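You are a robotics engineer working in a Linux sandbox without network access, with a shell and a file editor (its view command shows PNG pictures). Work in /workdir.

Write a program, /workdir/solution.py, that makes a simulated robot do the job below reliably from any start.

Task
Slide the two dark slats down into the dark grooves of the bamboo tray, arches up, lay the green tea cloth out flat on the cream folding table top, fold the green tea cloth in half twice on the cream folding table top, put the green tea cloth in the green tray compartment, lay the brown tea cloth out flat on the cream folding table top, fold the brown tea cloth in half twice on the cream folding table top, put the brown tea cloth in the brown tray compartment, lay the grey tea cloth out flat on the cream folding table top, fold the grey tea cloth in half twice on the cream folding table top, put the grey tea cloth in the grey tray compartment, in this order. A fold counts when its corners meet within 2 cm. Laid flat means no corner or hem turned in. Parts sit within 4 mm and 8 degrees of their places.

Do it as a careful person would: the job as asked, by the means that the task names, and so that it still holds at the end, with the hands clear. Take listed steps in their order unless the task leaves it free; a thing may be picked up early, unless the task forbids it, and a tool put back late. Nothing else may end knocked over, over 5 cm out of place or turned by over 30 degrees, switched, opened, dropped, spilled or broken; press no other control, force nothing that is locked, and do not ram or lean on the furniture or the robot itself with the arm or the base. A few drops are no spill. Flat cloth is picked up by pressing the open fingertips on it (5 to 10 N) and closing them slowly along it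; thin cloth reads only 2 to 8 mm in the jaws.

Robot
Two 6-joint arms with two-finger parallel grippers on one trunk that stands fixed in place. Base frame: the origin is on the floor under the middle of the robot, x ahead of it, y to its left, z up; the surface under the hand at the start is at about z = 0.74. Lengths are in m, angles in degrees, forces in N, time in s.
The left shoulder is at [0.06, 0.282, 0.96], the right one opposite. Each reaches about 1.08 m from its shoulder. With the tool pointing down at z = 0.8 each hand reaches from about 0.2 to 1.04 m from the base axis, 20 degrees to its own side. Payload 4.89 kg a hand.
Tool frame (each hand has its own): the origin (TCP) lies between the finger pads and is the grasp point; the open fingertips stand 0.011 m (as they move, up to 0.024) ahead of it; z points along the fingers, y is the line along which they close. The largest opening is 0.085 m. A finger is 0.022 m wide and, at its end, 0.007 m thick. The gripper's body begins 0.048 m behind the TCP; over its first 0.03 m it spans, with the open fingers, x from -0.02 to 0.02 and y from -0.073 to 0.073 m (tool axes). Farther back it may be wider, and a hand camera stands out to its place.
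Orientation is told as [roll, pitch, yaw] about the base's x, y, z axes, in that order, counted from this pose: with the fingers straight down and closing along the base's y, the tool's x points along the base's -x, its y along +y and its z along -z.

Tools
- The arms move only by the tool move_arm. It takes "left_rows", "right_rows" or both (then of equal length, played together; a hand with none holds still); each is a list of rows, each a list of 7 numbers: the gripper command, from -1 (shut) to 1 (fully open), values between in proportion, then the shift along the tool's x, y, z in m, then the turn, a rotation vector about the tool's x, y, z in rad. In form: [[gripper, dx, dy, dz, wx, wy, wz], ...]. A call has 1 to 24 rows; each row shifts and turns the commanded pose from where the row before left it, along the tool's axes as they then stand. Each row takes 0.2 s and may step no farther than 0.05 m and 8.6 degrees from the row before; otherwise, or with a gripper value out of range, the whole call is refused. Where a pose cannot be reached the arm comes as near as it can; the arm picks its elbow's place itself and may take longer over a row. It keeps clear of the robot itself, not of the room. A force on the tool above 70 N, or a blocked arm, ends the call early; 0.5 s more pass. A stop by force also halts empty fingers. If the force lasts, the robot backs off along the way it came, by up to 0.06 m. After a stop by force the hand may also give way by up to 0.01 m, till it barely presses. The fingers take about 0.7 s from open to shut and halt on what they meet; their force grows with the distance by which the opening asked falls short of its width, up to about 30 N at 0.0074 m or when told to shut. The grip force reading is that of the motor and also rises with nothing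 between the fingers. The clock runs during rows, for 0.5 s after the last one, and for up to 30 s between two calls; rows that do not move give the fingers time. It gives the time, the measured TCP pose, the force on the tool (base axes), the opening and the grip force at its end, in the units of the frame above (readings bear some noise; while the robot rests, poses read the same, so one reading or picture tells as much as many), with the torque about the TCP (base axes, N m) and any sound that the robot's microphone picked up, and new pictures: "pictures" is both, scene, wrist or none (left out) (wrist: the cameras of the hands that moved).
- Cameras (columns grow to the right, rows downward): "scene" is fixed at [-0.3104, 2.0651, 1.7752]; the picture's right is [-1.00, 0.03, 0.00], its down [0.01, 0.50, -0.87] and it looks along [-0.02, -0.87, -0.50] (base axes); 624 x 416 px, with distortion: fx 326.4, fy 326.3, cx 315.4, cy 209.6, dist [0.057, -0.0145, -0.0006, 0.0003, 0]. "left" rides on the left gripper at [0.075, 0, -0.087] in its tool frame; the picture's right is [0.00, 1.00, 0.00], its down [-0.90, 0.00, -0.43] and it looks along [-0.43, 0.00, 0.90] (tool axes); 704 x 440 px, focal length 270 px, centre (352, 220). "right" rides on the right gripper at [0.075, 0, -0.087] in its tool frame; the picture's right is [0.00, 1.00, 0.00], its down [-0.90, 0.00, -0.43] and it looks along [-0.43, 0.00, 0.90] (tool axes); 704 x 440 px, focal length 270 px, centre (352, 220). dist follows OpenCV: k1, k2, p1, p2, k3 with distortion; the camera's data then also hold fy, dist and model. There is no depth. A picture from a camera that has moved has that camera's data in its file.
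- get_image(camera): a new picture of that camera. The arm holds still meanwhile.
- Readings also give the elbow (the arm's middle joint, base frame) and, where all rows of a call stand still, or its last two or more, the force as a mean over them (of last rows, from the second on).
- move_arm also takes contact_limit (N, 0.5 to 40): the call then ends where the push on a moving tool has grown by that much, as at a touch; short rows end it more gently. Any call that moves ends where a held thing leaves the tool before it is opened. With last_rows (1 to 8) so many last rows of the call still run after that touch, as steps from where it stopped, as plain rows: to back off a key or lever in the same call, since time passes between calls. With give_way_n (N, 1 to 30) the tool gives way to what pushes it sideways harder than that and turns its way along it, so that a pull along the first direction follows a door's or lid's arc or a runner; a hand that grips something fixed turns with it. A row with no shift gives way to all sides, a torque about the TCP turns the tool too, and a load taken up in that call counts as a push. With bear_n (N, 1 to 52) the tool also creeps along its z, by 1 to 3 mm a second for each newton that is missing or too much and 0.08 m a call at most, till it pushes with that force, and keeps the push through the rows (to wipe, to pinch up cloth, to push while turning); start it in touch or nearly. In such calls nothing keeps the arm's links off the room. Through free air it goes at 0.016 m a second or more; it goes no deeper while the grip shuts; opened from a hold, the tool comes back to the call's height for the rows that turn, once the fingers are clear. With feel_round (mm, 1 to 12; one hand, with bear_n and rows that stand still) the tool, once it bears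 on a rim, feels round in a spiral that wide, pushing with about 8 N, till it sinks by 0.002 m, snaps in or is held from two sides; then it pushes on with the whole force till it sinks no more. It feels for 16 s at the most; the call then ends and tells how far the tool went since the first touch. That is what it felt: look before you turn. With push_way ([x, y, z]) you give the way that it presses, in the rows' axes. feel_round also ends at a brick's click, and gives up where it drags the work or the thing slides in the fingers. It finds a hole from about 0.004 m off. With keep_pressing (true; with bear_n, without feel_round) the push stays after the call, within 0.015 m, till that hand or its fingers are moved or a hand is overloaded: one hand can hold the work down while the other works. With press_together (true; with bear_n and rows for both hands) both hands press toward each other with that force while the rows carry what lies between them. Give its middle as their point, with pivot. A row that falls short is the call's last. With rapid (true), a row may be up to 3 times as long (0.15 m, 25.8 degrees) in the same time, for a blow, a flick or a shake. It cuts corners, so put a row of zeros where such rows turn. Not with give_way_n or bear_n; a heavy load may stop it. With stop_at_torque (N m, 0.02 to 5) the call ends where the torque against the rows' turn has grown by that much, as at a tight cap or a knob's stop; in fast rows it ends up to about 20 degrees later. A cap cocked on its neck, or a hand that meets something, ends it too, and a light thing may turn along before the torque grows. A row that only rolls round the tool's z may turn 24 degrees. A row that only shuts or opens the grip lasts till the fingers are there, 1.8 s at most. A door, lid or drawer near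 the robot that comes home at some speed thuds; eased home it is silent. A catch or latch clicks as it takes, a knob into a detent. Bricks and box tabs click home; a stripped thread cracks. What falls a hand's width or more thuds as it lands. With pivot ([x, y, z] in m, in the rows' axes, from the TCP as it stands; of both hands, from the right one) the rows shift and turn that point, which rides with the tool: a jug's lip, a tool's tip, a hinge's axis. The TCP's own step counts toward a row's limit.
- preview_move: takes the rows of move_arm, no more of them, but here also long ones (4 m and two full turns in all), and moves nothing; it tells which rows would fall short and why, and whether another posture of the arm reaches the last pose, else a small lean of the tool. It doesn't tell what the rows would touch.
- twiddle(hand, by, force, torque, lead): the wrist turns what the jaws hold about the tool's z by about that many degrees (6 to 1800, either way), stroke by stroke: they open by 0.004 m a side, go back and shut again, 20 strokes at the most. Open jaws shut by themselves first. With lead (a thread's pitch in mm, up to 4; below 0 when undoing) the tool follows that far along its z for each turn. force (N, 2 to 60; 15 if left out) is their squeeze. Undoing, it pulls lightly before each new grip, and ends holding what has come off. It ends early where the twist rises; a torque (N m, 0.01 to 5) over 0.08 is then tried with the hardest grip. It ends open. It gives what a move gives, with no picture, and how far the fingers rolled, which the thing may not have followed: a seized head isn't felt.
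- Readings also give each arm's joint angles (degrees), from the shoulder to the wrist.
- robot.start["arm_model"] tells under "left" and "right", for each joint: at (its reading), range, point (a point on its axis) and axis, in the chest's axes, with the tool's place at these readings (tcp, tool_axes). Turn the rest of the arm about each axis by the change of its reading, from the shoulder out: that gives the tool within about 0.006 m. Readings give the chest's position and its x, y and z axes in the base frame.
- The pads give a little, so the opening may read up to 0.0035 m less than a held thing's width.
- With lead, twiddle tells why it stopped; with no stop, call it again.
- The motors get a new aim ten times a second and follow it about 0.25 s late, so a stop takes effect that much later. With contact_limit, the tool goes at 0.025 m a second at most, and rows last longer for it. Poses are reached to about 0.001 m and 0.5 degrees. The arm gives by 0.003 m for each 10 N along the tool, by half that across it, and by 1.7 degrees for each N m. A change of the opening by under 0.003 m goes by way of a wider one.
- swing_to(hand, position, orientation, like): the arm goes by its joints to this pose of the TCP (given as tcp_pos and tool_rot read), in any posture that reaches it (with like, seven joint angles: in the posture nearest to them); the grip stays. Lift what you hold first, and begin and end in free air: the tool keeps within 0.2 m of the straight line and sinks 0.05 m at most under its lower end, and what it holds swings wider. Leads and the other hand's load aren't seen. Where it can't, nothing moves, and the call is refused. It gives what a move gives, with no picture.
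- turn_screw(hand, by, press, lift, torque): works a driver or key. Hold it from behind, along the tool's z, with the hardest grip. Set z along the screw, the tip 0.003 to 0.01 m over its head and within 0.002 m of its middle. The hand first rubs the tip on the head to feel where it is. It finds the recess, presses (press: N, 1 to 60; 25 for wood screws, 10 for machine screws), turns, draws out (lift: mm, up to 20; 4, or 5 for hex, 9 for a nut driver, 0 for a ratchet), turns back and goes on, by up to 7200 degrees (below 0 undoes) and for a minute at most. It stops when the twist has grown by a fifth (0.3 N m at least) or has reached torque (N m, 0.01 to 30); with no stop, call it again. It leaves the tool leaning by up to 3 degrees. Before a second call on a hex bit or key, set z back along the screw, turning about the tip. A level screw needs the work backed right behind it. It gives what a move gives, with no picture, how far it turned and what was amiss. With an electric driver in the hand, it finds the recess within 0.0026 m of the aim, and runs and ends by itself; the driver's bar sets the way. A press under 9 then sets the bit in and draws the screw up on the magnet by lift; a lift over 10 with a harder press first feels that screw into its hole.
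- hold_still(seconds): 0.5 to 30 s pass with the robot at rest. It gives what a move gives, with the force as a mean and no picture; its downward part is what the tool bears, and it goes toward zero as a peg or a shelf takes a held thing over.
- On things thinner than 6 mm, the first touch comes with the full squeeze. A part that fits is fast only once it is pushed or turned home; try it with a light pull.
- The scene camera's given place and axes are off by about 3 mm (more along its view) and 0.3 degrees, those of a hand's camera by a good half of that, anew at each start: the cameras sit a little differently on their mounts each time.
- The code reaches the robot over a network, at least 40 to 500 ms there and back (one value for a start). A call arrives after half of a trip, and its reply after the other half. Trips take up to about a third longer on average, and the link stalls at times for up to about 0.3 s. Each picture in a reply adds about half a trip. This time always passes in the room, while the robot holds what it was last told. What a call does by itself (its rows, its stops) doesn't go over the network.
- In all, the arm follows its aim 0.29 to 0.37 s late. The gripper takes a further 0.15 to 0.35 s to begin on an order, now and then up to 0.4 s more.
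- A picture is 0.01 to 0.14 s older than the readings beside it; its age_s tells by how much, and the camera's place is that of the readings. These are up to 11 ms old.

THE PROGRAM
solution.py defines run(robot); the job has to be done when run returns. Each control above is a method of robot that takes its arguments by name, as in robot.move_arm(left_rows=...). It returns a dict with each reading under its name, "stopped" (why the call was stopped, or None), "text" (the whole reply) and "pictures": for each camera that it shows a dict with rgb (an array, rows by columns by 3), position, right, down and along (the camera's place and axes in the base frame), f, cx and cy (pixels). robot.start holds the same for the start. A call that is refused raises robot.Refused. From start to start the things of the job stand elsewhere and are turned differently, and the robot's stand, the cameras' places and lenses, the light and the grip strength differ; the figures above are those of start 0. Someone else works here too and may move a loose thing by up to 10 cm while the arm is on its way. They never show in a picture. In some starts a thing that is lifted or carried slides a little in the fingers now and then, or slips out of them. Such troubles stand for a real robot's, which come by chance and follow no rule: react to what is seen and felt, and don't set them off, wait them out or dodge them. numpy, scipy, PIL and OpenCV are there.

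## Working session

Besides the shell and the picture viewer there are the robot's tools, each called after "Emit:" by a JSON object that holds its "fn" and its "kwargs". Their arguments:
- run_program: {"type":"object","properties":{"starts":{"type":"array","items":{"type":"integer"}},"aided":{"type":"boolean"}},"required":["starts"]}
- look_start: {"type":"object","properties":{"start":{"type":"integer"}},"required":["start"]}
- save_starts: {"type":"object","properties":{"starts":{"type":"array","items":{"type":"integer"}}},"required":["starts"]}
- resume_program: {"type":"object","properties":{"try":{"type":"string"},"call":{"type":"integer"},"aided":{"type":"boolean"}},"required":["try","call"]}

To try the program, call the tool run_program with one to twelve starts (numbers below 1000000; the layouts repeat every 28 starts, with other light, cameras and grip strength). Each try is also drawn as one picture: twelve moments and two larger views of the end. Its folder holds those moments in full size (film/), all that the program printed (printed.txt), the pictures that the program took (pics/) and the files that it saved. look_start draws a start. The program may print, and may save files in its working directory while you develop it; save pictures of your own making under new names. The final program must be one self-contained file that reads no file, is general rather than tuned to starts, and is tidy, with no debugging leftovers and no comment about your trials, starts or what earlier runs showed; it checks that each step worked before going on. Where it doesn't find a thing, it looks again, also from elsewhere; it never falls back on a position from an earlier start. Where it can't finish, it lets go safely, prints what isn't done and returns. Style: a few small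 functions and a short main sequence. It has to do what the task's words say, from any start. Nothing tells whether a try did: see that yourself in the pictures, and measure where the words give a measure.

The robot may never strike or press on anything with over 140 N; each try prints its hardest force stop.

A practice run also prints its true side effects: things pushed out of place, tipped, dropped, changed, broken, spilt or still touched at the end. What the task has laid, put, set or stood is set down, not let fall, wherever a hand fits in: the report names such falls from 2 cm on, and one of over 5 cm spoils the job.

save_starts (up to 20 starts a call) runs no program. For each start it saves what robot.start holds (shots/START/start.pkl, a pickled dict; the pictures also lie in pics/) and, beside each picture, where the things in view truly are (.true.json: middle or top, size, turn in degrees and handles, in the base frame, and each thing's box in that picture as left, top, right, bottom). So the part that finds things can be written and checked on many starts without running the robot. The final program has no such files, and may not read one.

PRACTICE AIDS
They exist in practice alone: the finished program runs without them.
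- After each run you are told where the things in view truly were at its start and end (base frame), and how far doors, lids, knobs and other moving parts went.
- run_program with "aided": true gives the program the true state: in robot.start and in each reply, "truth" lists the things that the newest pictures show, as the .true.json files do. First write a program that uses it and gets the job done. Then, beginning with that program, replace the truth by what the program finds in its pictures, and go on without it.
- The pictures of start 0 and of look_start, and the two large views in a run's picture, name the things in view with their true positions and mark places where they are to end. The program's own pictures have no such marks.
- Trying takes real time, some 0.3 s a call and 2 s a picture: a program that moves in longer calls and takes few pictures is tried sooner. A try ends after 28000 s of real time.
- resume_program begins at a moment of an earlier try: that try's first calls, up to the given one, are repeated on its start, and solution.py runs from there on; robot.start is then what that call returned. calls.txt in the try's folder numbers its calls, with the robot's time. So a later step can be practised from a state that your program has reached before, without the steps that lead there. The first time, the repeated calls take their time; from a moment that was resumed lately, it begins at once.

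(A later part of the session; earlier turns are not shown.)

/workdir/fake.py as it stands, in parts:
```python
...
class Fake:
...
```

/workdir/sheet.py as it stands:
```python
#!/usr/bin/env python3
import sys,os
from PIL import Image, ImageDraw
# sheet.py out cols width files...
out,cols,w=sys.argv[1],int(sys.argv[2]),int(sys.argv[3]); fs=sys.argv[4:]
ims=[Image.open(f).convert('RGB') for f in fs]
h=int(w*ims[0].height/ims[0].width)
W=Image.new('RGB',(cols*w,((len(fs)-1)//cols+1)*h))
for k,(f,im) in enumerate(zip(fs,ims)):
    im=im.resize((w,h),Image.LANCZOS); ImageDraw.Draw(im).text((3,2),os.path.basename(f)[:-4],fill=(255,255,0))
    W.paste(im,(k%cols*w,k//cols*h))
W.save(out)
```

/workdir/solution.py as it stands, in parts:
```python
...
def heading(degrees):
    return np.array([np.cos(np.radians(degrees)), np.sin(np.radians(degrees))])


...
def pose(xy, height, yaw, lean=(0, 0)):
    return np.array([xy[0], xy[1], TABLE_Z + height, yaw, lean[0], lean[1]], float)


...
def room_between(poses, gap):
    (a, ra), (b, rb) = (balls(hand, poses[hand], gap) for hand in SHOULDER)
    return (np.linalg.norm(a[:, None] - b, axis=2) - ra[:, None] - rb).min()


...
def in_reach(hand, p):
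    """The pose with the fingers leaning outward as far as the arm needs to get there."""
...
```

```bash
cd /workdir; cat dev/p3_clothsee.py dev/p4_cloth.py
```

```text
# ---------------------------------------------------------------- seeing cloth

SIDE = 0.24                         # of a tea cloth
STRIPE = 0.0165                     # from a hem to the stripe along it


class Tip:
    """A point of a cloth's outline; score tells how much it looks like a corner of the cloth itself."""

    def __init__(self, index, xy, inward=0., score=0.):
        self.index, self.xy, self.inward, self.score = index, xy, inward, score
        self.trust = score


class Cloth:
    """What one picture shows of the cloth that lies on the free part of the table."""

    def __init__(self, plan, free):
        self.plan, self.free = plan, free & plan.seen
        light = np.log(cv2.GaussianBlur(plan.rgb, (0, 0), 0.7) + 3)
        level = light.mean(2)
        bright = self.free & (level >= np.percentile(level[self.free], 60))
        shade = light - np.median(light[bright], 0)
        self.free &= cv2.dilate((shade[..., 2] - shade[..., 0] > 0.5).astype(np.uint8), disc(4)) == 0
        dark = -shade.mean(2)
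        dyed = (dark + 2 * np.linalg.norm(shade + dark[..., None], axis=2) > 0.55) & self.free
        solid = largest(cv2.morphologyEx(cv2.morphologyEx(dyed.astype(np.uint8), cv2.MORPH_OPEN, disc(1)),
                                         cv2.MORPH_CLOSE, disc(7)))
        self.mask = ndimage.binary_fill_holes(solid)
        self.area = self.mask.sum() * plan.cell ** 2
        self.outline = plan.outline(self.mask) if self.area > 0.002 else None
        self.depth = cv2.distanceTransform(self.mask.astype(np.uint8), cv2.DIST_L2, 5) * plan.cell
        if self.outline is not None:
            ridges = cv2.morphologyEx(level, cv2.MORPH_TOPHAT, disc(7))
            self.stripes = np.clip(ridges / np.percentile(ridges[self.mask], 95) * 2 - 0.4, 0, 1)

    def corner_fit(self, xy, inward):
        """How well the picture of a corner, with its stripe, fits near that place and bearing."""
        run = np.arange(0.006, 0.043, 0.004)
        beside = lambda *offsets: np.array([[(a, b) for a in run] for b in offsets])
        edges = [np.concatenate([beside(b), beside(b)[..., ::-1]]) for b in (0.004, -0.004)]
        shifts = np.stack(np.meshgrid(*[np.arange(-0.004, 0.0041, 0.002)] * 2), -1).reshape(-1, 1, 1, 2)
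        best = (0, inward)
        for handed, turn, spread in product((1, -1), range(-15, 16, 5), (39, 45, 51)):
            frame = np.array([heading(inward + turn - spread * handed), heading(inward + turn + spread * handed)])
            read = lambda layer, lines: self.plan.at(layer, xy + shifts + lines @ frame)
            inside, outside = (read(self.depth, lines).clip(0, 0.001).mean((1, 2)) * 1000 for lines in edges)
            stripe = read(self.stripes, beside(STRIPE - 0.002, STRIPE + 0.002)).max(1).mean(1)
            plain = 1 - read(self.stripes, beside(0.006, STRIPE + 0.011, STRIPE + 0.02)).mean((1, 2))
            best = max(best, ((inside ** 3 * (1 - outside) ** 2 * stripe ** 2 * plain ** 3).max(), inward + turn))
        return best

    def tips(self):
        """The sharp points of the outline."""
        back, ahead = (np.roll(self.outline, k, 0) - self.outline for k in (18, -18))
        angle = np.degrees(np.arctan2(*ahead.T[::-1]) - np.arctan2(*back.T[::-1])) % 360
        angle += np.linspace(0, 1e-3, len(angle))
        tips = []
        for k in np.flatnonzero((angle < 135) & (angle == ndimage.minimum_filter1d(angle, 31, mode='wrap'))):
            score, inward = self.corner_fit(self.outline[k], bearing(unit(back[k]) + unit(ahead[k])))
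            tips.append(Tip(k, self.outline[k], inward, score))
        return tips

    def arc(self, a, b):
        """The shorter stretch of the outline between two of its points."""
        low, high = sorted((a.index, b.index))
        return min(self.outline[low:high + 1], np.vstack([self.outline[high:], self.outline[:low + 1]]), key=len)

    def bow(self, a, b):
        """How far the outline strays from the straight line between two of its points."""
        return np.abs((self.arc(a, b) - a.xy) @ heading(bearing(b.xy - a.xy) + 90)).max()

    def pinch_place(self, xy, across, gap):
        """The place nearest to xy at which both open fingertips, closing along across, stand on cloth."""
        places = xy + np.stack(np.meshgrid(*[np.arange(-0.05, 0.051, 0.002)] * 2), -1).reshape(-1, 2)
        reach = (gap / 2 + 0.0035) * heading(across)
        depth = np.minimum(*(self.plan.at(self.depth, places + side * reach) for side in (1, -1)))
        return places[np.argmin(np.linalg.norm(places - xy, axis=1) + 5 * np.maximum(0, 0.006 - depth))]


# ---------------------------------------------------------------- handling cloth

PINCH = 0.03                        # the opening with which cloth is pinched up
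PRESS = 7
HOLDING = 0.0012                    # the least opening with cloth in the jaws
RIM = 0.035                         # height of the basket
OVERHAND = -128                     # the yaw at which the right hand's camera is clear when it leans


def clear_of(box, height, hand, p, gap):
    middles, radii = balls(hand, p, gap)
    aside = np.linalg.norm(np.maximum(0, np.abs(box.local(middles[:, :2])) - box.size / 2), axis=1)
    above = middles[:, 2] - TABLE_Z
    return np.all((np.hypot(aside, np.maximum(0, above - height)) > radii + 0.004) & (above > radii - 0.004))


def table_pose(scene, hand, xy, yaw):
    """The most upright pose with that yaw whose two fingertips touch the table at xy, or None."""
    outward = np.sign(heading(yaw) @ (xy - SHOULDER[hand][:2]))
    for tilt in outward * np.arange(0, 43, 3):
        edge = 0.011 * np.sign(tilt) * min(1, abs(tilt) / 10)
        p = pose(xy + edge * np.cos(np.radians(tilt)) * heading(yaw), edge * np.sin(np.radians(tilt)), yaw,
                 tilt * heading(yaw))
        if reaches(hand, raised(p, 0.01)):
            return p if clear_of(scene.basket, RIM, hand, p, PINCH + 0.01) else None


def best_pose(scene, hand, place, yaw, fuss=0.4):
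    """The table pose that leans and turns least from that yaw; place gives its xy for each yaw."""
    best, least = None, np.inf
    for turn in sorted(range(-96, 97, 8), key=abs):
        if fuss * abs(turn) < least:
            p = table_pose(scene, hand, place(yaw + turn), yaw + turn)
            if p is not None and fuss * abs(turn) + np.hypot(*p[4:]) < least:
                best, least = p, fuss * abs(turn) + np.hypot(*p[4:])
    return best


def pinch_pose(scene, hand, cloth, tip, yaw):
    return best_pose(scene, hand, lambda yaw: cloth.pinch_place(tip.xy, yaw + 90, PINCH), yaw)


def holding(arms, hands):
    return [hand for hand in hands if arms.width(hand) > HOLDING]


def pinch(arms, goals, gap=None):
    """Presses the open fingertips on the cloth and closes them slowly; gives the hands that then hold it."""
    gap = gap or PINCH
    arms.travel(goals, dict.fromkeys(goals, gap), clear=0.07)
    arms.move({hand: [raised(p, 0.025), raised(p, 0.004)] for hand, p in goals.items()}, step=0.03)
    gaps = np.r_[[gap] * 4, np.linspace(gap, 0, int(gap / 0.004)), 0, 0]
    arms.play({hand: [arms.aim[hand] + [0, 0, 0, 0.1 * (k % 2), 0, 0] for k in range(len(gaps))] for hand in goals},
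              dict.fromkeys(goals, gaps), bear_n=PRESS)
    arms.move({hand: [raised(arms.aim[hand], 0.025)] for hand in goals})
    log('pinch', {h: round(arms.width(h) * 1000, 1) for h in goals})  #dbg
    return holding(arms, goals)


def shifted(p, by, height=0.):
    return p + np.r_[by, height, 0, 0, 0]


def lay_start(end, way, length):
    return shifted(end, -(length + 0.025) * way, length + 0.02)


def lay(arms, ends, way, length):
    """Lowers hanging cloth along a slope, so that it trails behind the hands, and stops just over the table."""
    slope = [(length + 0.025, length + 0.02), (length - 0.01, length - 0.015), (0.48 * length, 0.52 * length),
             (0.025, 0.04), (-0.006, 0.018), (0, 0.004)]
    ways = {hand: [shifted(end, -back * way, height) for back, height in slope] for hand, end in ends.items()}
    return arms.move({hand: w[:1] for hand, w in ways.items()}) and arms.move({hand: w[1:] for hand, w in ways.items()}, step=0.03)


def let_go(arms, hands, way):
    """Opens the fingers along the cloth, which smooths out the ridge that they had pinched up."""
    if STYLE == 0:  #dbg
        arms.play({h: [raised(arms.aim[h], 0.004)] * 4 for h in hands}, dict.fromkeys(hands, PINCH + 0.012)); return  #dbg
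    gaps = np.r_[0, 0, 0, np.linspace(0, PINCH + 0.012, 7)[1:], PINCH + 0.012]
    lag = np.r_[0, gaps[:-1]]
    arms.play({hand: [shifted(arms.aim[hand], (0.5 * gap + 1e-4 * k) * way) for k, gap in enumerate(lag)] for hand in hands},
              dict.fromkeys(hands, gaps), **({'bear_n': 2.5} if STYLE == 1 else {}))


def drag(arms, scene, hand, length=0.31):
    """Lifts the cloth by one hand and lays it out with the held point where the right hand can take it."""
    end = scene.spot.place(0.025 - SIDE / 2, -SIDE / 2)
    way = heading(scene.spot.angle - (135 if hand == 'left' else 97))
    end = best_pose(scene, hand, lambda yaw: end, OVERHAND if hand == 'right' else arms.aim[hand][3])
    up = arms.aim[hand].copy()
    up[2] = TABLE_Z + length
    if hand == 'right':
        arms.travel({'left': scene.park['left']})
    if arms.move({hand: [up]}):
        lay(arms, {hand: end}, way, length)
    let_go(arms, [hand], way)
    return [end[:2]]


def spread(arms, scene, sense):
    """With the cloth in both hands: lifts it, pulls its upper edge taut and lays it towards (1) or from the front."""
    spot, held = scene.spot, dict(arms.aim)
    way, along = sense * spot.axes[1], spot.axes[0]
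    first = spot.place(0.012 - SIDE / 2, sense * (SIDE / 2 - 0.024))
    ends = {'right': best_pose(scene, 'right', lambda yaw: first, OVERHAND),
            'left': best_pose(scene, 'left', lambda yaw: first + (SIDE - 0.02) * along, spot.angle - 180)}
    span, angle = dist(*held.values()), bearing(held['left'] - held['right'])
    ways = {hand: [raised(p, 0.1)] for hand, p in held.items()}
    for share in np.linspace(0.25, 1, 4):
        anchor = held['right'][:2] + share * (spot.place(0.012 - SIDE / 2, 0) - held['right'][:2])
        for hand, xy in (('right', anchor), ('left', anchor + span * heading(angle + share * (spot.angle - angle)))):
            turned = held[hand] + share * (ends[hand] - held[hand])
            ways[hand].append(np.r_[xy, TABLE_Z + 0.15 + 0.12 * min(1, 2 * share), turned[3:]])
    if not arms.move(ways):
        return None
    arms.move({'left': [shifted(arms.aim['left'], (0.33 - span) * along)], 'right': [arms.aim['right']]},
              step=0.005, contact_limit=3)
    if len(holding(arms, SHOULDER)) < 2:
        return None
    span = dist(arms.where('left'), arms.where('right')) - 0.004
    log('span', span); snap(arms)  #dbg
    ends['left'][:2] = ends['right'][:2] + span * along
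    if not lay(arms, ends, way, SIDE - 0.04 if abs(span - SIDE + 0.025) < 0.02 else SIDE - 0.01):
        return None
    snap(arms)  #dbg
    let_go(arms, SHOULDER, way)
    return ends


def look_at_cloth(arms, scene, tag='', height=0.46):
    xy = scene.spot.centre
    arms.travel({'left': viewpoint('left', xy + 0.025 * scene.spot.axes[0], height, -135), 'right': scene.park['right']}, {'left': OPEN})
    pic = arms.picture('left')
    plan = Plan(pic, hidden(pic, arms, 'left'), xy, 0.3)
    free = (scene.table.holds(plan.xy, -0.003) & ~scene.basket.holds(plan.xy, 0.004)
            & (scene.basket.local(plan.xy)[..., 0] > 0) & (scene.table.local(plan.xy)[..., 0] < 0.33))
    cloth = Cloth(plan, free)
    cloth.name = keep(tag, pic=pic, cov=np.packbits(hidden(pic, arms, 'left')), xy=xy, table=vars(scene.table), basket=vars(scene.basket), spot=vars(scene.spot))  #dbg
    draw(cloth.name, cloth); log(cloth.name, 'area', cloth.area / SIDE ** 2)  #dbg
    return cloth


def pair_worth(cloth, first, second):
    """How much nearer to flat the cloth comes if the right hand lifts it by first and the left by second."""
    span = dist(first.xy, second.xy)
    hem = np.clip(2 - cloth.bow(first, second) / 0.015, 0, 1) * max(first.score, second.score)
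    whole = np.clip((span - 0.7 * SIDE) / (0.2 * SIDE), 0, 1)
    return (1.3 * first.score + 0.5 * second.score + hem * (0.2 + whole) + 2 * min(span, SIDE - 0.02) / SIDE
            - 40 * max(0, span - SIDE - 0.015))


def choose_grips(scene, cloth, tips):
    """The best two points to lift the cloth by, and the hands' poses; or one, which first has to be moved."""
    others = [Tip(k, cloth.outline[k]) for k in range(0, len(cloth.outline), 25)]
    pairs = sorted(((pair_worth(cloth, a, b), a, b) for a, b in product(tips, tips + others) if dist(a.xy, b.xy) > 0.11),
                   key=lambda pair: -pair[0])
    within = {tip: pinch_pose(scene, 'right', cloth, tip, OVERHAND) is not None for tip in tips}
    for worth, first, second in pairs:
        angle = bearing(second.xy - first.xy)
        if worth < pairs[0][0] - 0.6:
            break
        if within[first] and 5 < angle < 160:
            goals = {hand: pinch_pose(scene, hand, cloth, tip, angle - 180)
                     for hand, tip in (('right', first), ('left', second))}
            if all(p is not None for p in goals.values()) and room_between(goals, PINCH) > 0.015:
                return goals, [first, second]
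    for tip in sorted(tips, key=lambda tip: -tip.score):
        for hand, yaw in (('left', -110), ('right', OVERHAND)):
            goal = pinch_pose(scene, hand, cloth, tip, yaw)
            if goal is not None:
                return {hand: goal}, [tip]
    raise Trouble('the cloth lies out of reach')


def flatten_once(arms, scene, cloth, known):
    """One try at getting the cloth flatter; known and the result are places where its corners were put down."""
    tips = cloth.tips()
    for xy in known:
        tip = min(tips, key=lambda tip: dist(tip.xy, xy))
        if dist(tip.xy, xy) < 0.04:
            tip.score = max(tip.score, 0.65)
    goals, taken = choose_grips(scene, cloth, tips)
    draw(cloth.name, cloth, list(goals.values()), tips); log('take', list(goals), [round(t.score, 2) for t in taken])  #dbg
    hands = pinch(arms, goals)
    if len(hands) == 2:
        first, second = taken
        side = np.sign((cloth.plan.xy[cloth.mask].mean(0) - first.xy) @ heading(bearing(second.xy - first.xy) - 90))
        hem = cloth.bow(first, second) < 0.025 and dist(first.xy, second.xy) > 0.8 * SIDE
        ends = spread(arms, scene, side if hem else -1)
        if ends:
            return [ends[hand][:2] for hand, tip in zip(goals, taken) if tip.score > 0.5]
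        hands = holding(arms, SHOULDER)
    elif len(goals) == 2:
        arms.move({hand: [raised(arms.aim[hand], -0.015)] for hand in goals})
        hands = []
    if not hands:
        arms.grip(goals, PINCH)
        return known
    if len(hands) == 2:
        arms.grip(['right'], PINCH)
        hands = ['left']
    if hands == ['left']:
        arms.travel({'right': scene.park['right']})
    ends = drag(arms, scene, hands[0])
    return ends if taken[list(goals).index(hands[0])].score > 0.5 else []


def square_of(cloth):
    """The box round the cloth, and how far the outline keeps from the box's corners."""
    box = box_round(cloth.outline, 45)
    corners = [box.place(*box.size / 2 * signs) for signs in product((-1, 1), repeat=2)]
    return box, max(np.linalg.norm(cloth.outline - corner, axis=1).min() for corner in corners)
```

```bash
cd /workdir; cat dev/dbg.py dev/e5.py; cat off.py; cat /tmp/t.py; cat fake.py faketest.py
```

```text
import os, re, sys, time, pickle
np.set_printoptions(precision=3, suppress=True, linewidth=200)
_LOG = [None, 0]
def START(): return int(re.search(r'start(\d+)', os.getcwd()).group(1))
def log(*a):
    if _LOG[0] is None: _LOG[0] = open('log.txt', 'w', buffering=1)
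    print(*[round(float(x), 3) if isinstance(x, (float, np.floating)) else x for x in a], file=_LOG[0])
def log_call(s, paths, rows, t0, s0):
    s.calls += 1
    m = f"  #{s.calls} t{s.reply['time_s']:.0f} n{len(list(rows.values())[0])} {s.reply['time_s']-s0:.1f}/{time.time()-t0:.0f}s"
    for h in paths:
        w = s.where(h); e = np.round((w[:3] - s.aim[h][:3]) * 1000).astype(int)
        m += f" {h[0].upper()} {w[0]:.3f} {w[1]:.3f} h{w[2]-TABLE_Z:.3f} y{w[3]:.0f} l{np.hypot(*w[4:]):.0f}" + (f" e{e}" if abs(e).max() > 2 else '') + f" w{s.width(h)*1000:.1f}"
        if np.linalg.norm(s.force(h)) > 2: m += f" F{s.force(h)}"
    n = len(next(iter(paths.values())))
    room = min(room_between({h: paths[h][k] if h in paths else s.aim[h] for h in SHOULDER}, 0.04) for k in range(n))
    if room < 0.02: m += f' ROOM {room:.3f}'
    if s.reply['stopped']: m += ' STOP ' + s.reply['stopped'][11:100]
    log(m)
def keep(tag, **data):
    _LOG[1] += 1
    for v in data.values():
        if isinstance(v, dict) and 'rgb' in v: pass
    pickle.dump(data, open(f'k{_LOG[1]:03d}_{tag}.pkl', 'wb'))
    return f'k{_LOG[1]:03d}_{tag}'
def draw(name, cloth, marks=(), corners=()):
    pl = cloth.plan; im = pl.rgb * (190 / np.percentile(pl.rgb[cloth.free], 80)); im[~cloth.free] *= 0.6
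    im = np.ascontiguousarray(np.clip(im, 0, 255).astype(np.uint8)[..., ::-1])
    P = lambda xy: tuple(int(v) for v in np.round((np.array(xy)[:2] - pl.origin) / pl.cell))
    if cloth.outline is not None:
        for p in cloth.outline[::4]: im[P(p)[1], P(p)[0]] = (0, 255, 255)
    for c in corners:
        col = (0, 0, 255) if c.score > 0.45 else (255, 0, 0)
        cv2.putText(im, f'{min(c.score,.99):.2f}'[1:], P(c.xy + 0.022 * unit(c.xy - cloth.outline.mean(0)) + [-0.014, 0.005]), 0, 0.55, col, 2)
    for m in marks:
        if len(m) == 6:
            c = m[:2] - 0.011 * unit(m[4:]) * min(1, np.hypot(*m[4:]) / 10)
            for sg in (1, -1): q = c + sg * (PINCH / 2 + 0.0035) * heading(m[3] + 90); cv2.line(im, P(q - 0.011 * heading(m[3])), P(q + 0.011 * heading(m[3])), (255, 0, 255), 2)
        else: cv2.circle(im, P(m), 4, (255, 0, 255), 2)
    cv2.imwrite(name + '.jpg', im)
def truth(reply, name): return [x for x in reply['truth'] if x['name'] == name]
STYLE = 1
SNAP = True
def snap(arms):
    if SNAP:
        for h in SHOULDER: arms.picture(h)


class Scene:
    def __init__(s, st):
        t = truth(st, 'cream folding table top')[0]; s.table = Box(t['top'], 45, t['size'])
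        s.heaps = {c: np.array(truth(st, c + ' tea cloth')[0]['centre'][:2]) for c in ('green', 'brown', 'grey')}
        s.goal = {c: np.array(truth(st, c + ' tray compartment')[0]['top'][:2]) for c in s.heaps}
        a = bearing(s.heaps['green'] - s.heaps['grey']) - 91
        s.basket = Box(s.heaps['brown'] + 0.0055 * heading(a + 90), a, (0.155, 0.52))
        front = s.table.size[1] / 2 - 0.04
        u = max(k for k in np.arange(-0.45, 0.1, 0.003) if any(s.basket.holds(s.table.place(k, v), 0.025) for v in np.linspace(front, front - SIDE, 12)))
        u0 = u
        while u < u0 + 0.04 and reaches('right', pose(s.table.place(u + 0.02, front - SIDE), 0.01, OVERHAND, 12 * heading(45))): u += 0.003
        s.spot = Box(s.table.place(u + SIDE / 2, front - SIDE / 2), 45, (SIDE, SIDE))
        s.park = {'left': pose(s.spot.place(0.2, 0.2), 0.3, -135), 'right': pose((0.6, -0.15), 0.18, OVERHAND)}


def run(robot):
    global PINCH, PRESS, STYLE, SNAP
    A = Arms(robot); sc = Scene(robot.start); st = START(); S = sc.spot
    n = ORDER.index(st)
    colour = ('green', 'brown', 'grey')[n % 3]; PINCH = (0.025, 0.035)[n // 3 % 2]; STYLE = (0, 1, 2, 1)[n % 4]
    log(colour, PINCH, STYLE, time.ctime())
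    A.travel({'left': sc.park['left']}, {'left': OPEN})
    p = in_reach('right', pose(sc.heaps[colour], 0.012, sc.basket.angle - 180))
    A.travel({'right': p}, {'right': 0.05}); A.move({'right': [p]}, step=0.03); A.grip(['right'], 0)
    A.move({'right': [raised(A.aim['right'], 0.22)]})
    end = in_reach('right', pose(S.place(-0.085, -0.11), 0.012, OVERHAND))
    lay(A, {'right': end}, -S.axes[1], 0.19)
    A.grip(['right'], 0.05)
    known = []
    while True:
        c = look_at_cloth(A, sc, 'see')
        if c.outline is None or A.reply['time_s'] > 215: return
        B, miss = square_of(c); log('box', B.size, B.angle, miss)
        if c.area > 0.88 * SIDE ** 2 and miss < 0.018 and min(B.size) > 0.235: break
        known = flatten_once(A, sc, c, known)
    span = B.size[0] - 0.03
    g = {h: best_pose(sc, h, lambda yaw: B.place(sg * span / 2, 0), B.angle - 180, 1.0) for h, sg in (('left', 1), ('right', -1))}
    draw(c.name, c, [p for p in g.values() if p is not None], c.tips())
    if any(p is None for p in g.values()) or len(pinch(A, g)) < 2: return
    held = dict(A.aim)
    A.move({h: [raised(A.aim[h], 0.11)] for h in SHOULDER}, step=0.03); snap(A)
    lay(A, {h: shifted(g[h], 0.06 * B.axes[1]) for h in g}, B.axes[1], 0.11); snap(A)
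    STYLE = 0; let_go(A, SHOULDER, B.axes[1])
    c = look_at_cloth(A, sc, 'half', 0.36)
    B, miss = square_of(c); log('box', B.size, B.angle, miss)
    g = best_pose(sc, 'left', lambda yaw: B.centre, B.angle - 90, 1.0)
    if not pinch(A, {'left': g}, (0.03, 0.05)[n // 6]): return
    A.move({'left': [raised(A.aim['left'], 0.11)]}, step=0.03); snap(A)
    lay(A, {'left': shifted(g, -0.06 * B.axes[0])}, -B.axes[0], 0.11)
    let_go(A, ['left'], -B.axes[0])
    c = look_at_cloth(A, sc, 'quarter', 0.3)
    B, miss = square_of(c); log('box', B.size, B.angle, miss)
    log(time.ctime())
ORDER = [0, 1, 2, 3, 4, 5, 6, 7, 8, 9, 10, 11]
"""offline helpers: load(run_start/kNNN) -> cloth, scene"""
import sys,glob,pickle,types,numpy as np,cv2,time
sys.path.insert(0,'/workdir')
import solution as S
def mk(d):
    b=S.Box(d['centre'],d['angle'],d['size']); return b
def load(f):
    d=pickle.load(open(f,'rb')); pic=d['pic']; cov=np.unpackbits(d['cov']).reshape(pic['rgb'].shape[:2])
    sc=types.SimpleNamespace(**{k:mk(d[k]) for k in ('table','basket','spot') if k in d})
    plan=S.Plan(pic,cov,d['xy'],0.3)
    free=(sc.table.holds(plan.xy,-0.003)&~sc.basket.holds(plan.xy,0.004)&(sc.basket.local(plan.xy)[...,0]>0)&(sc.table.local(plan.xy)[...,0]<0.33))
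    return S.Cloth(plan,free),sc
import sys; sys.path.insert(0,'/workdir')
from off import *
import os
os.makedirs('/tmp/o',exist_ok=True); os.system('rm -f /tmp/o/*')
t=time.time(); n=0
for s in sys.argv[2:]:
    for f in sorted(glob.glob(f'/workdir/runs/{sys.argv[1]}_start{s}/k*see.pkl')):
        c,sc=load(f); S.draw(f'/tmp/o/{int(s):02d}_{f[-11:-8]}',c,(),c.tips()); n+=1
print((time.time()-t)/n)
from PIL import Image,ImageDraw
fs=sorted(glob.glob('/tmp/o/*.jpg')); w=250; cols=8
W=Image.new('RGB',(cols*w,(len(fs)+cols-1)//cols*w))
for i,f in enumerate(fs):
    im=Image.open(f).crop((80,60,520,500)).resize((w,w),Image.LANCZOS); ImageDraw.Draw(im).text((2,2),f[7:-4],fill=(255,255,0)); W.paste(im,(i%cols*w,i//cols*w))
W.save('/workdir/v/a.jpg',quality=90)
"""kinematic stand-in for the robot: checks row limits and code paths offline"""
import pickle,json,sys,os,numpy as np
from scipy.spatial.transform import Rotation as Rot
R0=np.diag([-1.,1,-1])
class Fake:
    class Refused(Exception): pass
    def __init__(s,st,pic=None):
        s.start=pickle.load(open(f'/workdir/shots/{st}/start.pkl','rb')); s.r=dict(s.start); s.pic=pic
        T={}
        for c in ['scene','left','right']:
            for x in json.load(open(f'/workdir/shots/{st}/pics/000_{c}.true.json'))['things']: T[(x['name'],tuple(x.get('centre',x.get('top'))))]=x
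        s.start['truth']=list(T.values())
    def move_arm(s,**k):
        r=dict(s.r)
        for h in('left','right'):
            rows=k.get(h+'_rows')
            if not rows: continue
            assert len(rows)<=24
            p=np.array(r[h+'_tcp_pos']); R=Rot.from_euler('xyz',r[h+'_tool_rot'],degrees=True).as_matrix()@R0
            f=3 if k.get('rapid') else 1
            for w in rows:
                assert np.linalg.norm(w[1:4])<=0.05*f and np.degrees(np.linalg.norm(w[4:]))<=8.6*f and abs(w[0])<=1,w
                p=p+R@w[1:4]; R=R@Rot.from_rotvec(w[4:]).as_matrix()
            r[h+'_tcp_pos']=list(p); r[h+'_tool_rot']=list(Rot.from_matrix(R@R0).as_euler('xyz',degrees=True)); r[h+'_width']=max(0.002,(w[0]+1)*0.0425)
            n=len(rows)
        r['time_s']+=0.2*n+0.9; r['stopped']=None; s.r=r; return r
    def get_image(s,camera):
        import cv2
        p=np.array(s.r[camera+'_tcp_pos']); R=Rot.from_euler('xyz',s.r[camera+'_tool_rot'],degrees=True).as_matrix()@R0
        pic=dict(position=p+R@[0.075,0,-0.087],right=R@[0,1,0],down=R@[-0.903,0,-0.43],along=R@[-0.43,0,0.903],f=270.5,cx=352,cy=220)
        pic['rgb']=s.pic(pic); return {'pictures':{camera:pic}}
import sys; sys.path.insert(0,'/workdir')
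import fake, solution as S, numpy as np, cv2, os, re
st=int(re.search(r'start(\d+)',os.getcwd()).group(1))
CNT=[0]; R=fake.Fake(st); B=S.Scene(R.start).spot
def pic(p):
    im=np.full((440,704,3),160,np.uint8); CNT[0]+=1
    q=lambda pts:S.project(p,np.array([[*B.place(*x),0.742] for x in pts])).astype(np.int32)
    cv2.fillPoly(im,[q([(-.125,-.125),(-.125,.125),(.125,.125),(.125,-.125)])],(60,100,60))
    for v in np.linspace(-.105,.105,5): cv2.fillPoly(im,[q([(-.125,v-.003),(-.125,v+.003),(.125,v+.003),(.125,v-.003)])],(160,160,160))
    if CNT[0]<2: cv2.fillPoly(im,[q([(.04,-.13),(.04,.13),(.13,.13),(.13,-.13)])],(160,160,160))
    elif CNT[0]<7: cv2.fillPoly(im,[q([(.06,.13),(.13,.13),(.13,.03)])],(160,160,160))
    return im
R.pic=pic
S.run(R)
```

```bash
cd /workdir; ls runs/003_start0/pics | tr '\n' ' ' | head -c 1200; echo; python3 sheet.py v/a.jpg 2 704 runs/003_start0/pics/003_right.png runs/003_start0/pics/008_right.png runs/003_start0/pics/013_right.png runs/003_start0/pics/018_right.png; sed -n 1,60p runs/007_start0/log.txt | cut -c1-200
```

```text
000_left.json 000_left.png 000_right.json 000_right.png 000_scene.json 000_scene.png 003_right.json 003_right.png 006_right.json 006_right.png 008_right.json 008_right.png 011_right.json 011_right.png 013_right.json 013_right.png 015_right.json 015_right.png 018_right.json 018_right.png 024_left.json 024_left.png 024_scene.json 024_scene.png 026_right.json 026_right.png 026_scene.json 026_scene.png 032_left.json 032_left.png 032_scene.json 032_scene.png 
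green 0.025 0 Mon Dec 21 19:11:44 2026
  #1 t2 n8 2.5/3s L 0.843 0.539 h0.300 y-135 l0 w85.2
  #2 t5 n9 2.7/3s R 0.670 0.042 h0.109 y-138 l0 w50.2
  #3 t7 n4 1.7/5s R 0.671 0.042 h0.012 y-138 l0 w50.2
  #4 t10 n1 2.9/19s R 0.670 0.043 h0.013 y-138 l0 w4.5 F[0.9 1.4 2. ]
  #5 t12 n5 1.9/14s R 0.669 0.042 h0.231 y-138 l0 w4.0
  #6 t14 n6 2.1/16s R 0.708 0.273 h0.222 y-128 l16 w4.0
  #7 t17 n12 3.3/22s R 0.861 0.119 h0.016 y-128 l12 w4.0
  #8 t19 n1 1.8/10s R 0.861 0.119 h0.015 y-128 l12 w50.5
  #9 t20 n3 1.5/5s L 0.843 0.539 h0.299 y-135 l0 w85.2 R 0.860 0.120 h0.109 y-128 l14 w50.5
  #10 t23 n6 3.0/4s L 0.822 0.238 h0.338 y-135 l10 w85.2 R 0.600 -0.149 h0.178 y-128 l0 w50.5
k001_see area 0.394
box [0.225 0.162] 30.141 0.064
take ['left'] [np.float32(0.47)]
  #12 t28 n5 4.2/4s L 0.745 0.119 h0.069 y-126 l0 w25.4
  #13 t29 n3 1.5/3s L 0.746 0.118 h0.004 y-126 l0 w25.4
  #14 t32 n12 3.3/14s L 0.747 0.118 h0.002 y-126 l0 w3.1 F[ 0.1 -0.6  6.7]
  #15 t34 n1 1.7/6s L 0.745 0.118 h0.023 y-126 l0 e[-1  0 -4] w2.4
pinch {'left': 2.4}
  #16 t36 n1 1.9/7s R 0.599 -0.151 h0.180 y-128 l0 w50.5
  #17 t38 n7 2.4/12s L 0.746 0.118 h0.309 y-126 l0 w2.4
  #18 t41 n8 2.6/9s L 0.861 0.433 h0.330 y-126 l0 w2.4
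  #19 t46 n18 4.6/27s L 0.862 0.098 h0.004 y-126 l0 w2.4
  #20 t47 n4 1.7/8s L 0.862 0.098 h0.008 y-126 l0 w37.1
  #21 t49 n3 1.5/4s L 0.862 0.098 h0.110 y-126 l0 w37.1 R 0.599 -0.151 h0.180 y-128 l0 w50.5
  #22 t51 n4 2.6/4s L 0.823 0.235 h0.337 y-135 l10 w84.9 R 0.599 -0.151 h0.180 y-128 l0 w50.5
k002_see area 0.416
box [0.145 0.296] 15.44 0.093
take ['right', 'left'] [np.float32(0.62), np.float32(0.35)]
  #24 t55 n6 4.0/5s R 0.852 0.123 h0.069 y-86 l24 w25.4 L 0.793 0.319 h0.071 y-70 l0 w25.2
  #25 t58 n3 2.4/8s R 0.854 0.124 h0.008 y-86 l24 w25.4 L 0.792 0.319 h0.005 y-70 l0 w25.2
  #26 t61 n12 3.3/22s R 0.853 0.127 h0.006 y-86 l24 e[-1  3 -2] w0.7 F[-2.4 -0.3  8.1] L 0.793 0.320 h0.002 y-70 l0 w0.6 F[-0.6  0.1  5.8]
  #27 t62 n1 1.1/9s R 0.853 0.125 h0.025 y-86 l25 e[ 0 -1 -6] w0.7 L 0.793 0.320 h0.023 y-70 l0 e[ 0  0 -3] w0.4
pinch {'right': 0.7, 'left': 0.4}
  #28 t64 n1 1.9/11s R 0.853 0.126 h0.012 y-86 l25 w0.7 L 0.793 0.320 h0.009 y-70 l0 w0.4
  #29 t66 n1 1.7/10s R 0.853 0.126 h0.012 y-86 l25 w25.0 L 0.793 0.320 h0.009 y-70 l0 w25.7
  #30 t67 n3 1.5/7s L 0.793 0.321 h0.110 y-70 l0 w25.7 R 0.853 0.126 h0.111 y-86 l25 w25.0
  #31 t70 n6 2.9/6s L 0.821 0.239 h0.338 y-135 l10 w85.2 R 0.599 -0.147 h0.182 y-128 l0 e[-1  3  2] w25.0
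k003_see area 0.417
box [0.143 0.297] 16.164 0.09
take ['right', 'left'] [np.float32(0.69), np.float32(0.53)]
  #33 t74 n6 3.5/4s R 0.857 0.118 h0.066 y-86 l24 e[ 2 -2 -4] w25.0 L 0.791 0.321 h0.070 y-70 l0 w25.0
  #34 t76 n3 2.3/7s R 0.854 0.119 h0.010 y-87 l25 w25.0 L 0.792 0.321 h0.004 y-70 l0 w25.0
  #35 t79 n12 3.4/21s R 0.855 0.123 h0.006 y-87 l24 e[ 1  4 -4] w3.5 F[ 1.3 -0.9  6.9] L 0.792 0.320 h0.002 y-70 l0 w1.9 F[-0.3  0.1  5.9]
  #36 t81 n1 2.0/12s R 0.854 0.124 h0.026 y-87 l24 e[-1  0 -5] w2.0 L 0.792 0.320 h0.024 y-70 l0 e[ 0  0 -4] w1.9
pinch {'right': 2.0, 'left': 1.9}
  #37 t85 n15 4.0/26s L 0.909 0.323 h0.270 y-135 l1 w1.9 R 0.762 0.177 h0.270 y-128 l14 w2.0
  #38 t89 n24 3.8/19s L 0.956 0.371 h0.270 y-135 l10 e[-40 -40   0] w0.9 R 0.762 0.177 h0.270 y-128 l14 w2.0 STOP row 15 (left hand): the held thing left the tool; the commanded pose is now the measur
  #39 t91 n3 1.7/8s L 0.843 0.540 h0.299 y-135 l0 w0.9
  #40 t92 n1 1.1/5s R 0.762 0.177 h0.308 y-128 l17 w2.0
  #41 t94 n5 1.9/7s R 0.661 0.371 h0.333 y-127 l33 w2.0
  #42 t98 n18 4.5/20s R 0.867 0.107 h0.009 y-128 l12 e[0 0 3] w2.0 F[-0.7  0.1  3.3]
  #43 t100 n4 1.7/9s R 0.868 0.107 h0.010 y-128 l12 w36.6
  #44 t102 n3 1.6/5s L 0.843 0.540 h0.299 y-135 l0 w0.9 R 0.866 0.106 h0.110 y-128 l14 w36.6
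  #45 t105 n6 3.0/4s L 0.820 0.237 h0.337 y-135 l10 w85.4 R 0.599 -0.151 h0.180 y-128 l0 w36.6
k004_see area 0.363
box [0.145 0.241] 45.431 0.076
take ['right', 'left'] [0.65, np.float32(0.43)]
  #47 t109 n6 4.0/4s R 0.856 0.083 h0.070 y-84 l16 w24.9 L 0.779 0.313 h0.070 y-68 l0 w24.7
  #48 t111 n3 2.4/7s R 0.856 0.082 h0.007 y-84 l15 w24.9 L 0.779 0.314 h0.003 y-68 l0 w24.7
```

View /workdir/v/a.jpg

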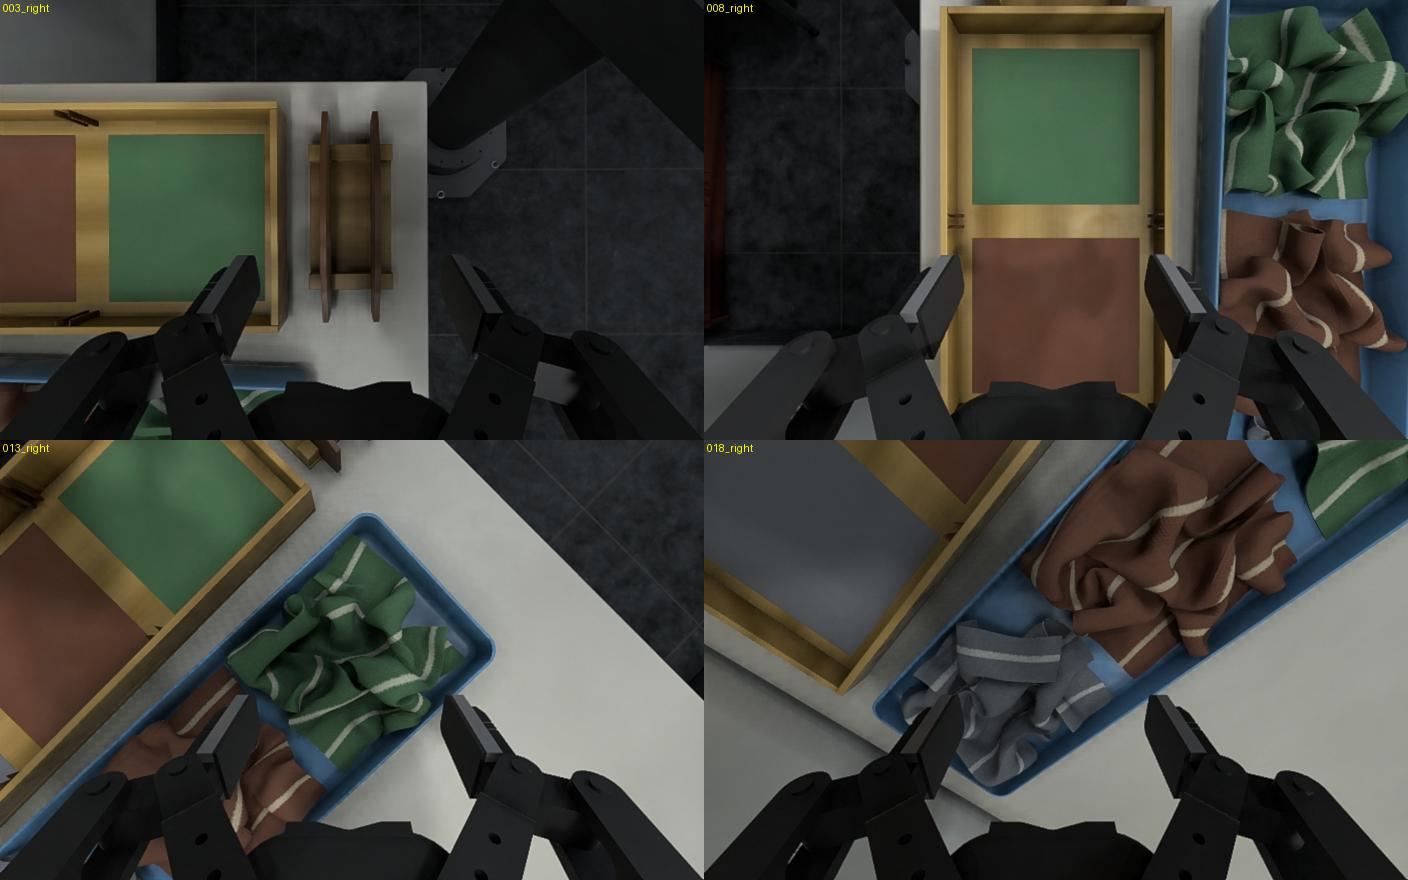

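```bash
cd /workdir; cat > /tmp/lay.py <<'E'
import sys; sys.path.insert(0,'/workdir')
import fake, numpy as np
uv=lambda p:np.array([p[0]+p[1],p[1]-p[0]])/2**.5
for s in range(28):
    T=fake.Fake(s).start['truth']; g=lambda n:[x for x in T if x['name']==n]
    if s==0: print(sorted({x['name'] for x in T})); print(g('green tea cloth')[0]); print([x for x in T if 'slat' in x['name'] or 'groove' in x['name']])
    c=lambda x:uv(x.get('centre',x.get('top')))
    t=g('cream folding table top')[0]; tr=[x for x in T if x['name']=='bamboo tray']; b=[x for x in T if 'basket' in x['name']]
    sl=[x for x in T if 'slat' in x['name']]
    print(s,'front %.3f'%(c(t)[1]-.345),'tray',c(tr[0]).round(3) if tr else None,'bask',(c(b[0]).round(3),round(b[0].get('turn',b[0].get('yaw',0)))) if b else None,[(x['name'][:10],*c(x).round(3)) for x in sl][:3])
E
timeout 100 python3 /tmp/lay.py | sed 's/np.float64//g; s/array//g' | cut -c1-1500
```

```text
['bamboo tray', 'brown tea cloth', 'brown tray compartment', 'cream folding table top', 'dark slat', 'green tea cloth', 'green tray compartment', 'grey tea cloth', 'grey tray compartment', 'narrow basket']
{'name': 'green tea cloth', 'centre': [0.67, 0.042, 0.758], 'corners': [[0.671, -0.066, 0.749], [0.773, 0.038, 0.745], [0.674, 0.147, 0.745], [0.569, 0.05, 0.754]], 'top_z': 0.789, 'box': [476, 85, 616, 220]}
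[{'name': 'dark slat', 'centre': [0.419, 0.003, 0.765], 'size': [0.168, 0.005, 0.042], 'yaw': -135.0, 'tilt': 0, 'foot_top_z': [0.744, 0.786]}, {'name': 'dark slat', 'centre': [0.447, -0.025, 0.765], 'size': [0.168, 0.005, 0.042], 'yaw': -135.0, 'tilt': 0, 'foot_top_z': [0.744, 0.786], 'box': [559, 0, 593, 27]}]
0 front -0.939 tray [ 0.298 -0.622] bask (([ 0.498, -0.612]), -137) [('dark slat', (0.298), (-0.294)), ('dark slat', (0.298), (-0.334))]
1 front -0.839 tray [ 0.286 -0.53 ] bask (([ 0.549, -0.53 ]), -126) [('dark slat', (0.303), (-0.172)), ('dark slat', (0.298), (-0.234))]
2 front -0.889 tray [ 0.283 -0.577] bask (([ 0.504, -0.6  ]), -127) [('dark slat', (0.298), (-0.244)), ('dark slat', (0.298), (-0.284))]
3 front -0.889 tray [ 0.285 -0.603] bask None [('dark slat', (0.302), (-0.332)), ('dark slat', (0.298), (-0.284))]
4 front -0.939 tray [ 0.29  -0.636] bask (([ 0.516, -0.617]), -140) [('dark slat', (0.298), (-0.294)), ('dark slat', (0.298), (-0.334))]
5 front -0.939 tray [ 0.337 -0.629] bask (([ 0.626, -0.54 ]), -140) [('dark slat', (0.356), (-0.269)), ('dark slat', (0.348), (-0.334))]
6 front -0.939 tray [ 0.289 -0.626] bask (([ 0.494, -0.525]), -131) [('dark slat', (0.282), (-0.269)), ('dark slat', (0.298), (-0.334))]
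7 front -0.939 tray [ 0.291 -0.605] bask None [('dark slat', (0.298), (-0.294)), ('dark slat', (0.309), (-0.334))]
8 front -0.939 tray [ 0.294 -0.624] bask (([ 0.57 , -0.564]), -147) [('dark slat', (0.298), (-0.294)), ('dark slat', (0.298), (-0.334))]
9 front -0.889 tray [ 0.346 -0.585] bask (([ 0.552, -0.604]), -139) [('dark slat', (0.344), (-0.217)), ('dark slat', (0.343), (-0.309))]
10 front -0.939 tray [ 0.287 -0.608] bask (([ 0.588, -0.569]), -123) [('dark slat', (0.298), (-0.294)), ('dark slat', (0.298), (-0.334))]
11 front -0.839 tray [ 0.297 -0.539] bask (([ 0.582, -0.435]), -146) [('dark slat', (0.298), (-0.194)), ('dark slat', (0.298), (-0.234))]
12 front -0.889 tray [ 0.298 -0.572] bask (([ 0.59, -0.56]), -134) [('dark slat', (0.298), (-0.244)), ('dark slat', (0.298), (-0.284))]
13 front -0.939 tray [ 0.285 -0.626] bask (([ 0.593, -0.659]), -142) [('dark slat', (0.298), (-0.294)), ('dark slat', (0.298), (-0.334))]
14 front -0.839 tray [ 0.348 -0.522] bask (([ 0.559, -0.472]), -131) [('dark slat', (0.348), (-0.194)), ('dark slat', (0.349), (-0.234))]
15 front -0.939 tray [ 0.298 -0.622] bask (([ 0.486, -0.556]), -134) [('dark slat', (0.298), (-0.294)), ('dark slat', (0.298), (-0.334))]
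16 front -0.939 tray [ 0.298 -0.622] bask None [('dark slat', (0.296), (-0.262)), ('dark slat', (0.298), (-0.334))]
17 front -0.939 tray [ 0.292 -0.637] bask (([ 0.563, -0.611]), -128) [('dark slat', (0.317), (-0.267)), ('dark slat', (0.298), (-0.334))]
18 front -0.889 tray [ 0.298 -0.572] bask (([ 0.609, -0.491]), -132) [('dark slat', (0.298), (-0.244)), ('dark slat', (0.298), (-0.284))]
19 front -0.939 tray [ 0.298 -0.622] bask None [('dark slat', (0.296), (-0.271)), ('dark slat', (0.303), (-0.334))]
20 front -0.839 tray [ 0.288 -0.51 ] bask (([ 0.558, -0.429]), -143) [('dark slat', (0.298), (-0.194)), ('dark slat', (0.298), (-0.234))]
21 front -0.839 tray [ 0.293 -0.542] bask (([ 0.593, -0.436]), -145) [('dark slat', (0.298), (-0.194)), ('dark slat', (0.288), (-0.266))]
22 front -0.939 tray [ 0.29  -0.604] bask None [('dark slat', (0.298), (-0.294)), ('dark slat', (0.298), (-0.334))]
23 front -0.939 tray [ 0.292 -0.646] bask (([ 0.528, -0.616]), -132) [('dark slat', (0.298), (-0.294)), ('dark slat', (0.298), (-0.334))]
24 front -0.839 tray [ 0.293 -0.544] bask (([ 0.532, -0.518]), -135) [('dark slat', (0.313), (-0.17)), ('dark slat', (0.298), (-0.234))]
25 front -0.939 tray [ 0.297 -0.632] bask None [('dark slat', (0.288), (-0.274)), ('dark slat', (0.298), (-0.334))]
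26 front -0.939 tray [ 0.287 -0.639] bask (([ 0.564, -0.567]), -131) [('dark slat', (0.298), (-0.294)), ('dark slat', (0.301), (-0.357))]
27 front -0.939 tray [ 0.337 -0.61 ] bask (([ 0.593, -0.588]), -133) [('dark slat', (0.348), (-0.294)), ('dark slat', (0.348), (-0.334))]
```

```bash
cd /workdir
cat > /tmp/r.py <<'E'
import sys; sys.path.insert(0,'/workdir')
import solution as S, numpy as np
xy=lambda U,V:np.array([U-V,U+V])/2**.5
for V in (-0.3,-0.45,-0.56):
    print(V,[ (U,round(np.hypot(*S.in_reach('right',S.pose(xy(U,V),0.01,45))[4:]))) for U in (0.6,0.64,0.68,0.72,0.76,0.8,0.84)], [ (U,round(np.hypot(*S.in_reach('left',S.pose(xy(U,V),0.01,45))[4:]))) for U in (0.7,0.8,0.9)])
for yr,yl in ((45,-135),(-128,-135),(45,45)):
  for lr,ll in ((10,10),(15,15),(10,25),(15,25),(20,20),(25,15),(15,30),(20,30),(30,15)):
    out=[]
    for U,V in ((0.61,-0.33),(0.66,-0.45)):
        g={}
        for h,u,y,l in (('right',U,yr,lr),('left',U+0.085,yl,-ll)):
            e=0.011*np.sign(l); g[h]=S.pose(xy(u+e*np.cos(np.radians(l)),V),e*np.sin(np.radians(l)),y,l*S.heading(45))
        out.append(round(S.room_between(g,0.03),3))
    print(yr,yl,lr,ll,out,end=' | ')
  print()
E
timeout 100 python3 /tmp/r.py | sed 's/np.float64//g'; ls runs/007_start*/k*quarter.pkl; grep -l quarter runs/007_start*/log.txt; python3 zoom.py v/a.jpg 3 0.11 400 007_start*/k*quarter* 2>&1 | tail -1
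```

```text
-0.3 [(0.6, 0), (0.64, 0), (0.68, 5), (0.72, 14), (0.76, 25), (0.8, 38), (0.84, 45)] [(0.7, 0), (0.8, 0), (0.9, 0)]
-0.45 [(0.6, 0), (0.64, 0), (0.68, 7), (0.72, 16), (0.76, 26), (0.8, 41), (0.84, 45)] [(0.7, 0), (0.8, 0), (0.9, 0)]
-0.56 [(0.6, 0), (0.64, 2), (0.68, 11), (0.72, 20), (0.76, 32), (0.8, 45), (0.84, 45)] [(0.7, 0), (0.8, 5), (0.9, 18)]
45 -135 10 10 [(-0.018), (-0.012)] | 45 -135 15 15 [(0.018), (0.024)] | 45 -135 10 25 [(0.035), (0.04)] | 45 -135 15 25 [(0.049), (0.049)] | 45 -135 20 20 [(0.049), (0.049)] | 45 -135 25 15 [(0.049), (0.049)] | 45 -135 15 30 [(0.05), (0.05)] | 45 -135 20 30 [(0.051), (0.051)] | 45 -135 30 15 [(0.05), (0.05)] | 
-128 -135 10 10 [(-0.054), (-0.054)] | -128 -135 15 15 [(-0.032), (-0.032)] | -128 -135 10 25 [(-0.021), (-0.021)] | -128 -135 15 25 [(-0.01), (-0.01)] | -128 -135 20 20 [(-0.008), (-0.008)] | -128 -135 25 15 [(-0.007), (-0.007)] | -128 -135 15 30 [(0.001), (0.001)] | -128 -135 20 30 [(0.014), (0.014)] | -128 -135 30 15 [(0.005), (0.005)] | 
45 45 10 10 [(-0.056), (-0.056)] | 45 45 15 15 [(-0.033), (-0.033)] | 45 45 10 25 [(-0.02), (-0.02)] | 45 45 15 25 [(-0.008), (-0.008)] | 45 45 20 20 [(-0.009), (-0.009)] | 45 45 25 15 [(-0.011), (-0.011)] | 45 45 15 30 [(0.004), (0.004)] | 45 45 20 30 [(0.015), (0.015)] | 45 45 30 15 [(0.0), (0.0)] | 
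runs/007_start4/k009_quarter.pkl
runs/007_start6/k007_quarter.pkl
runs/007_start9/k006_quarter.pkl
runs/007_start4/log.txt
runs/007_start6/log.txt
runs/007_start9/log.txt
```

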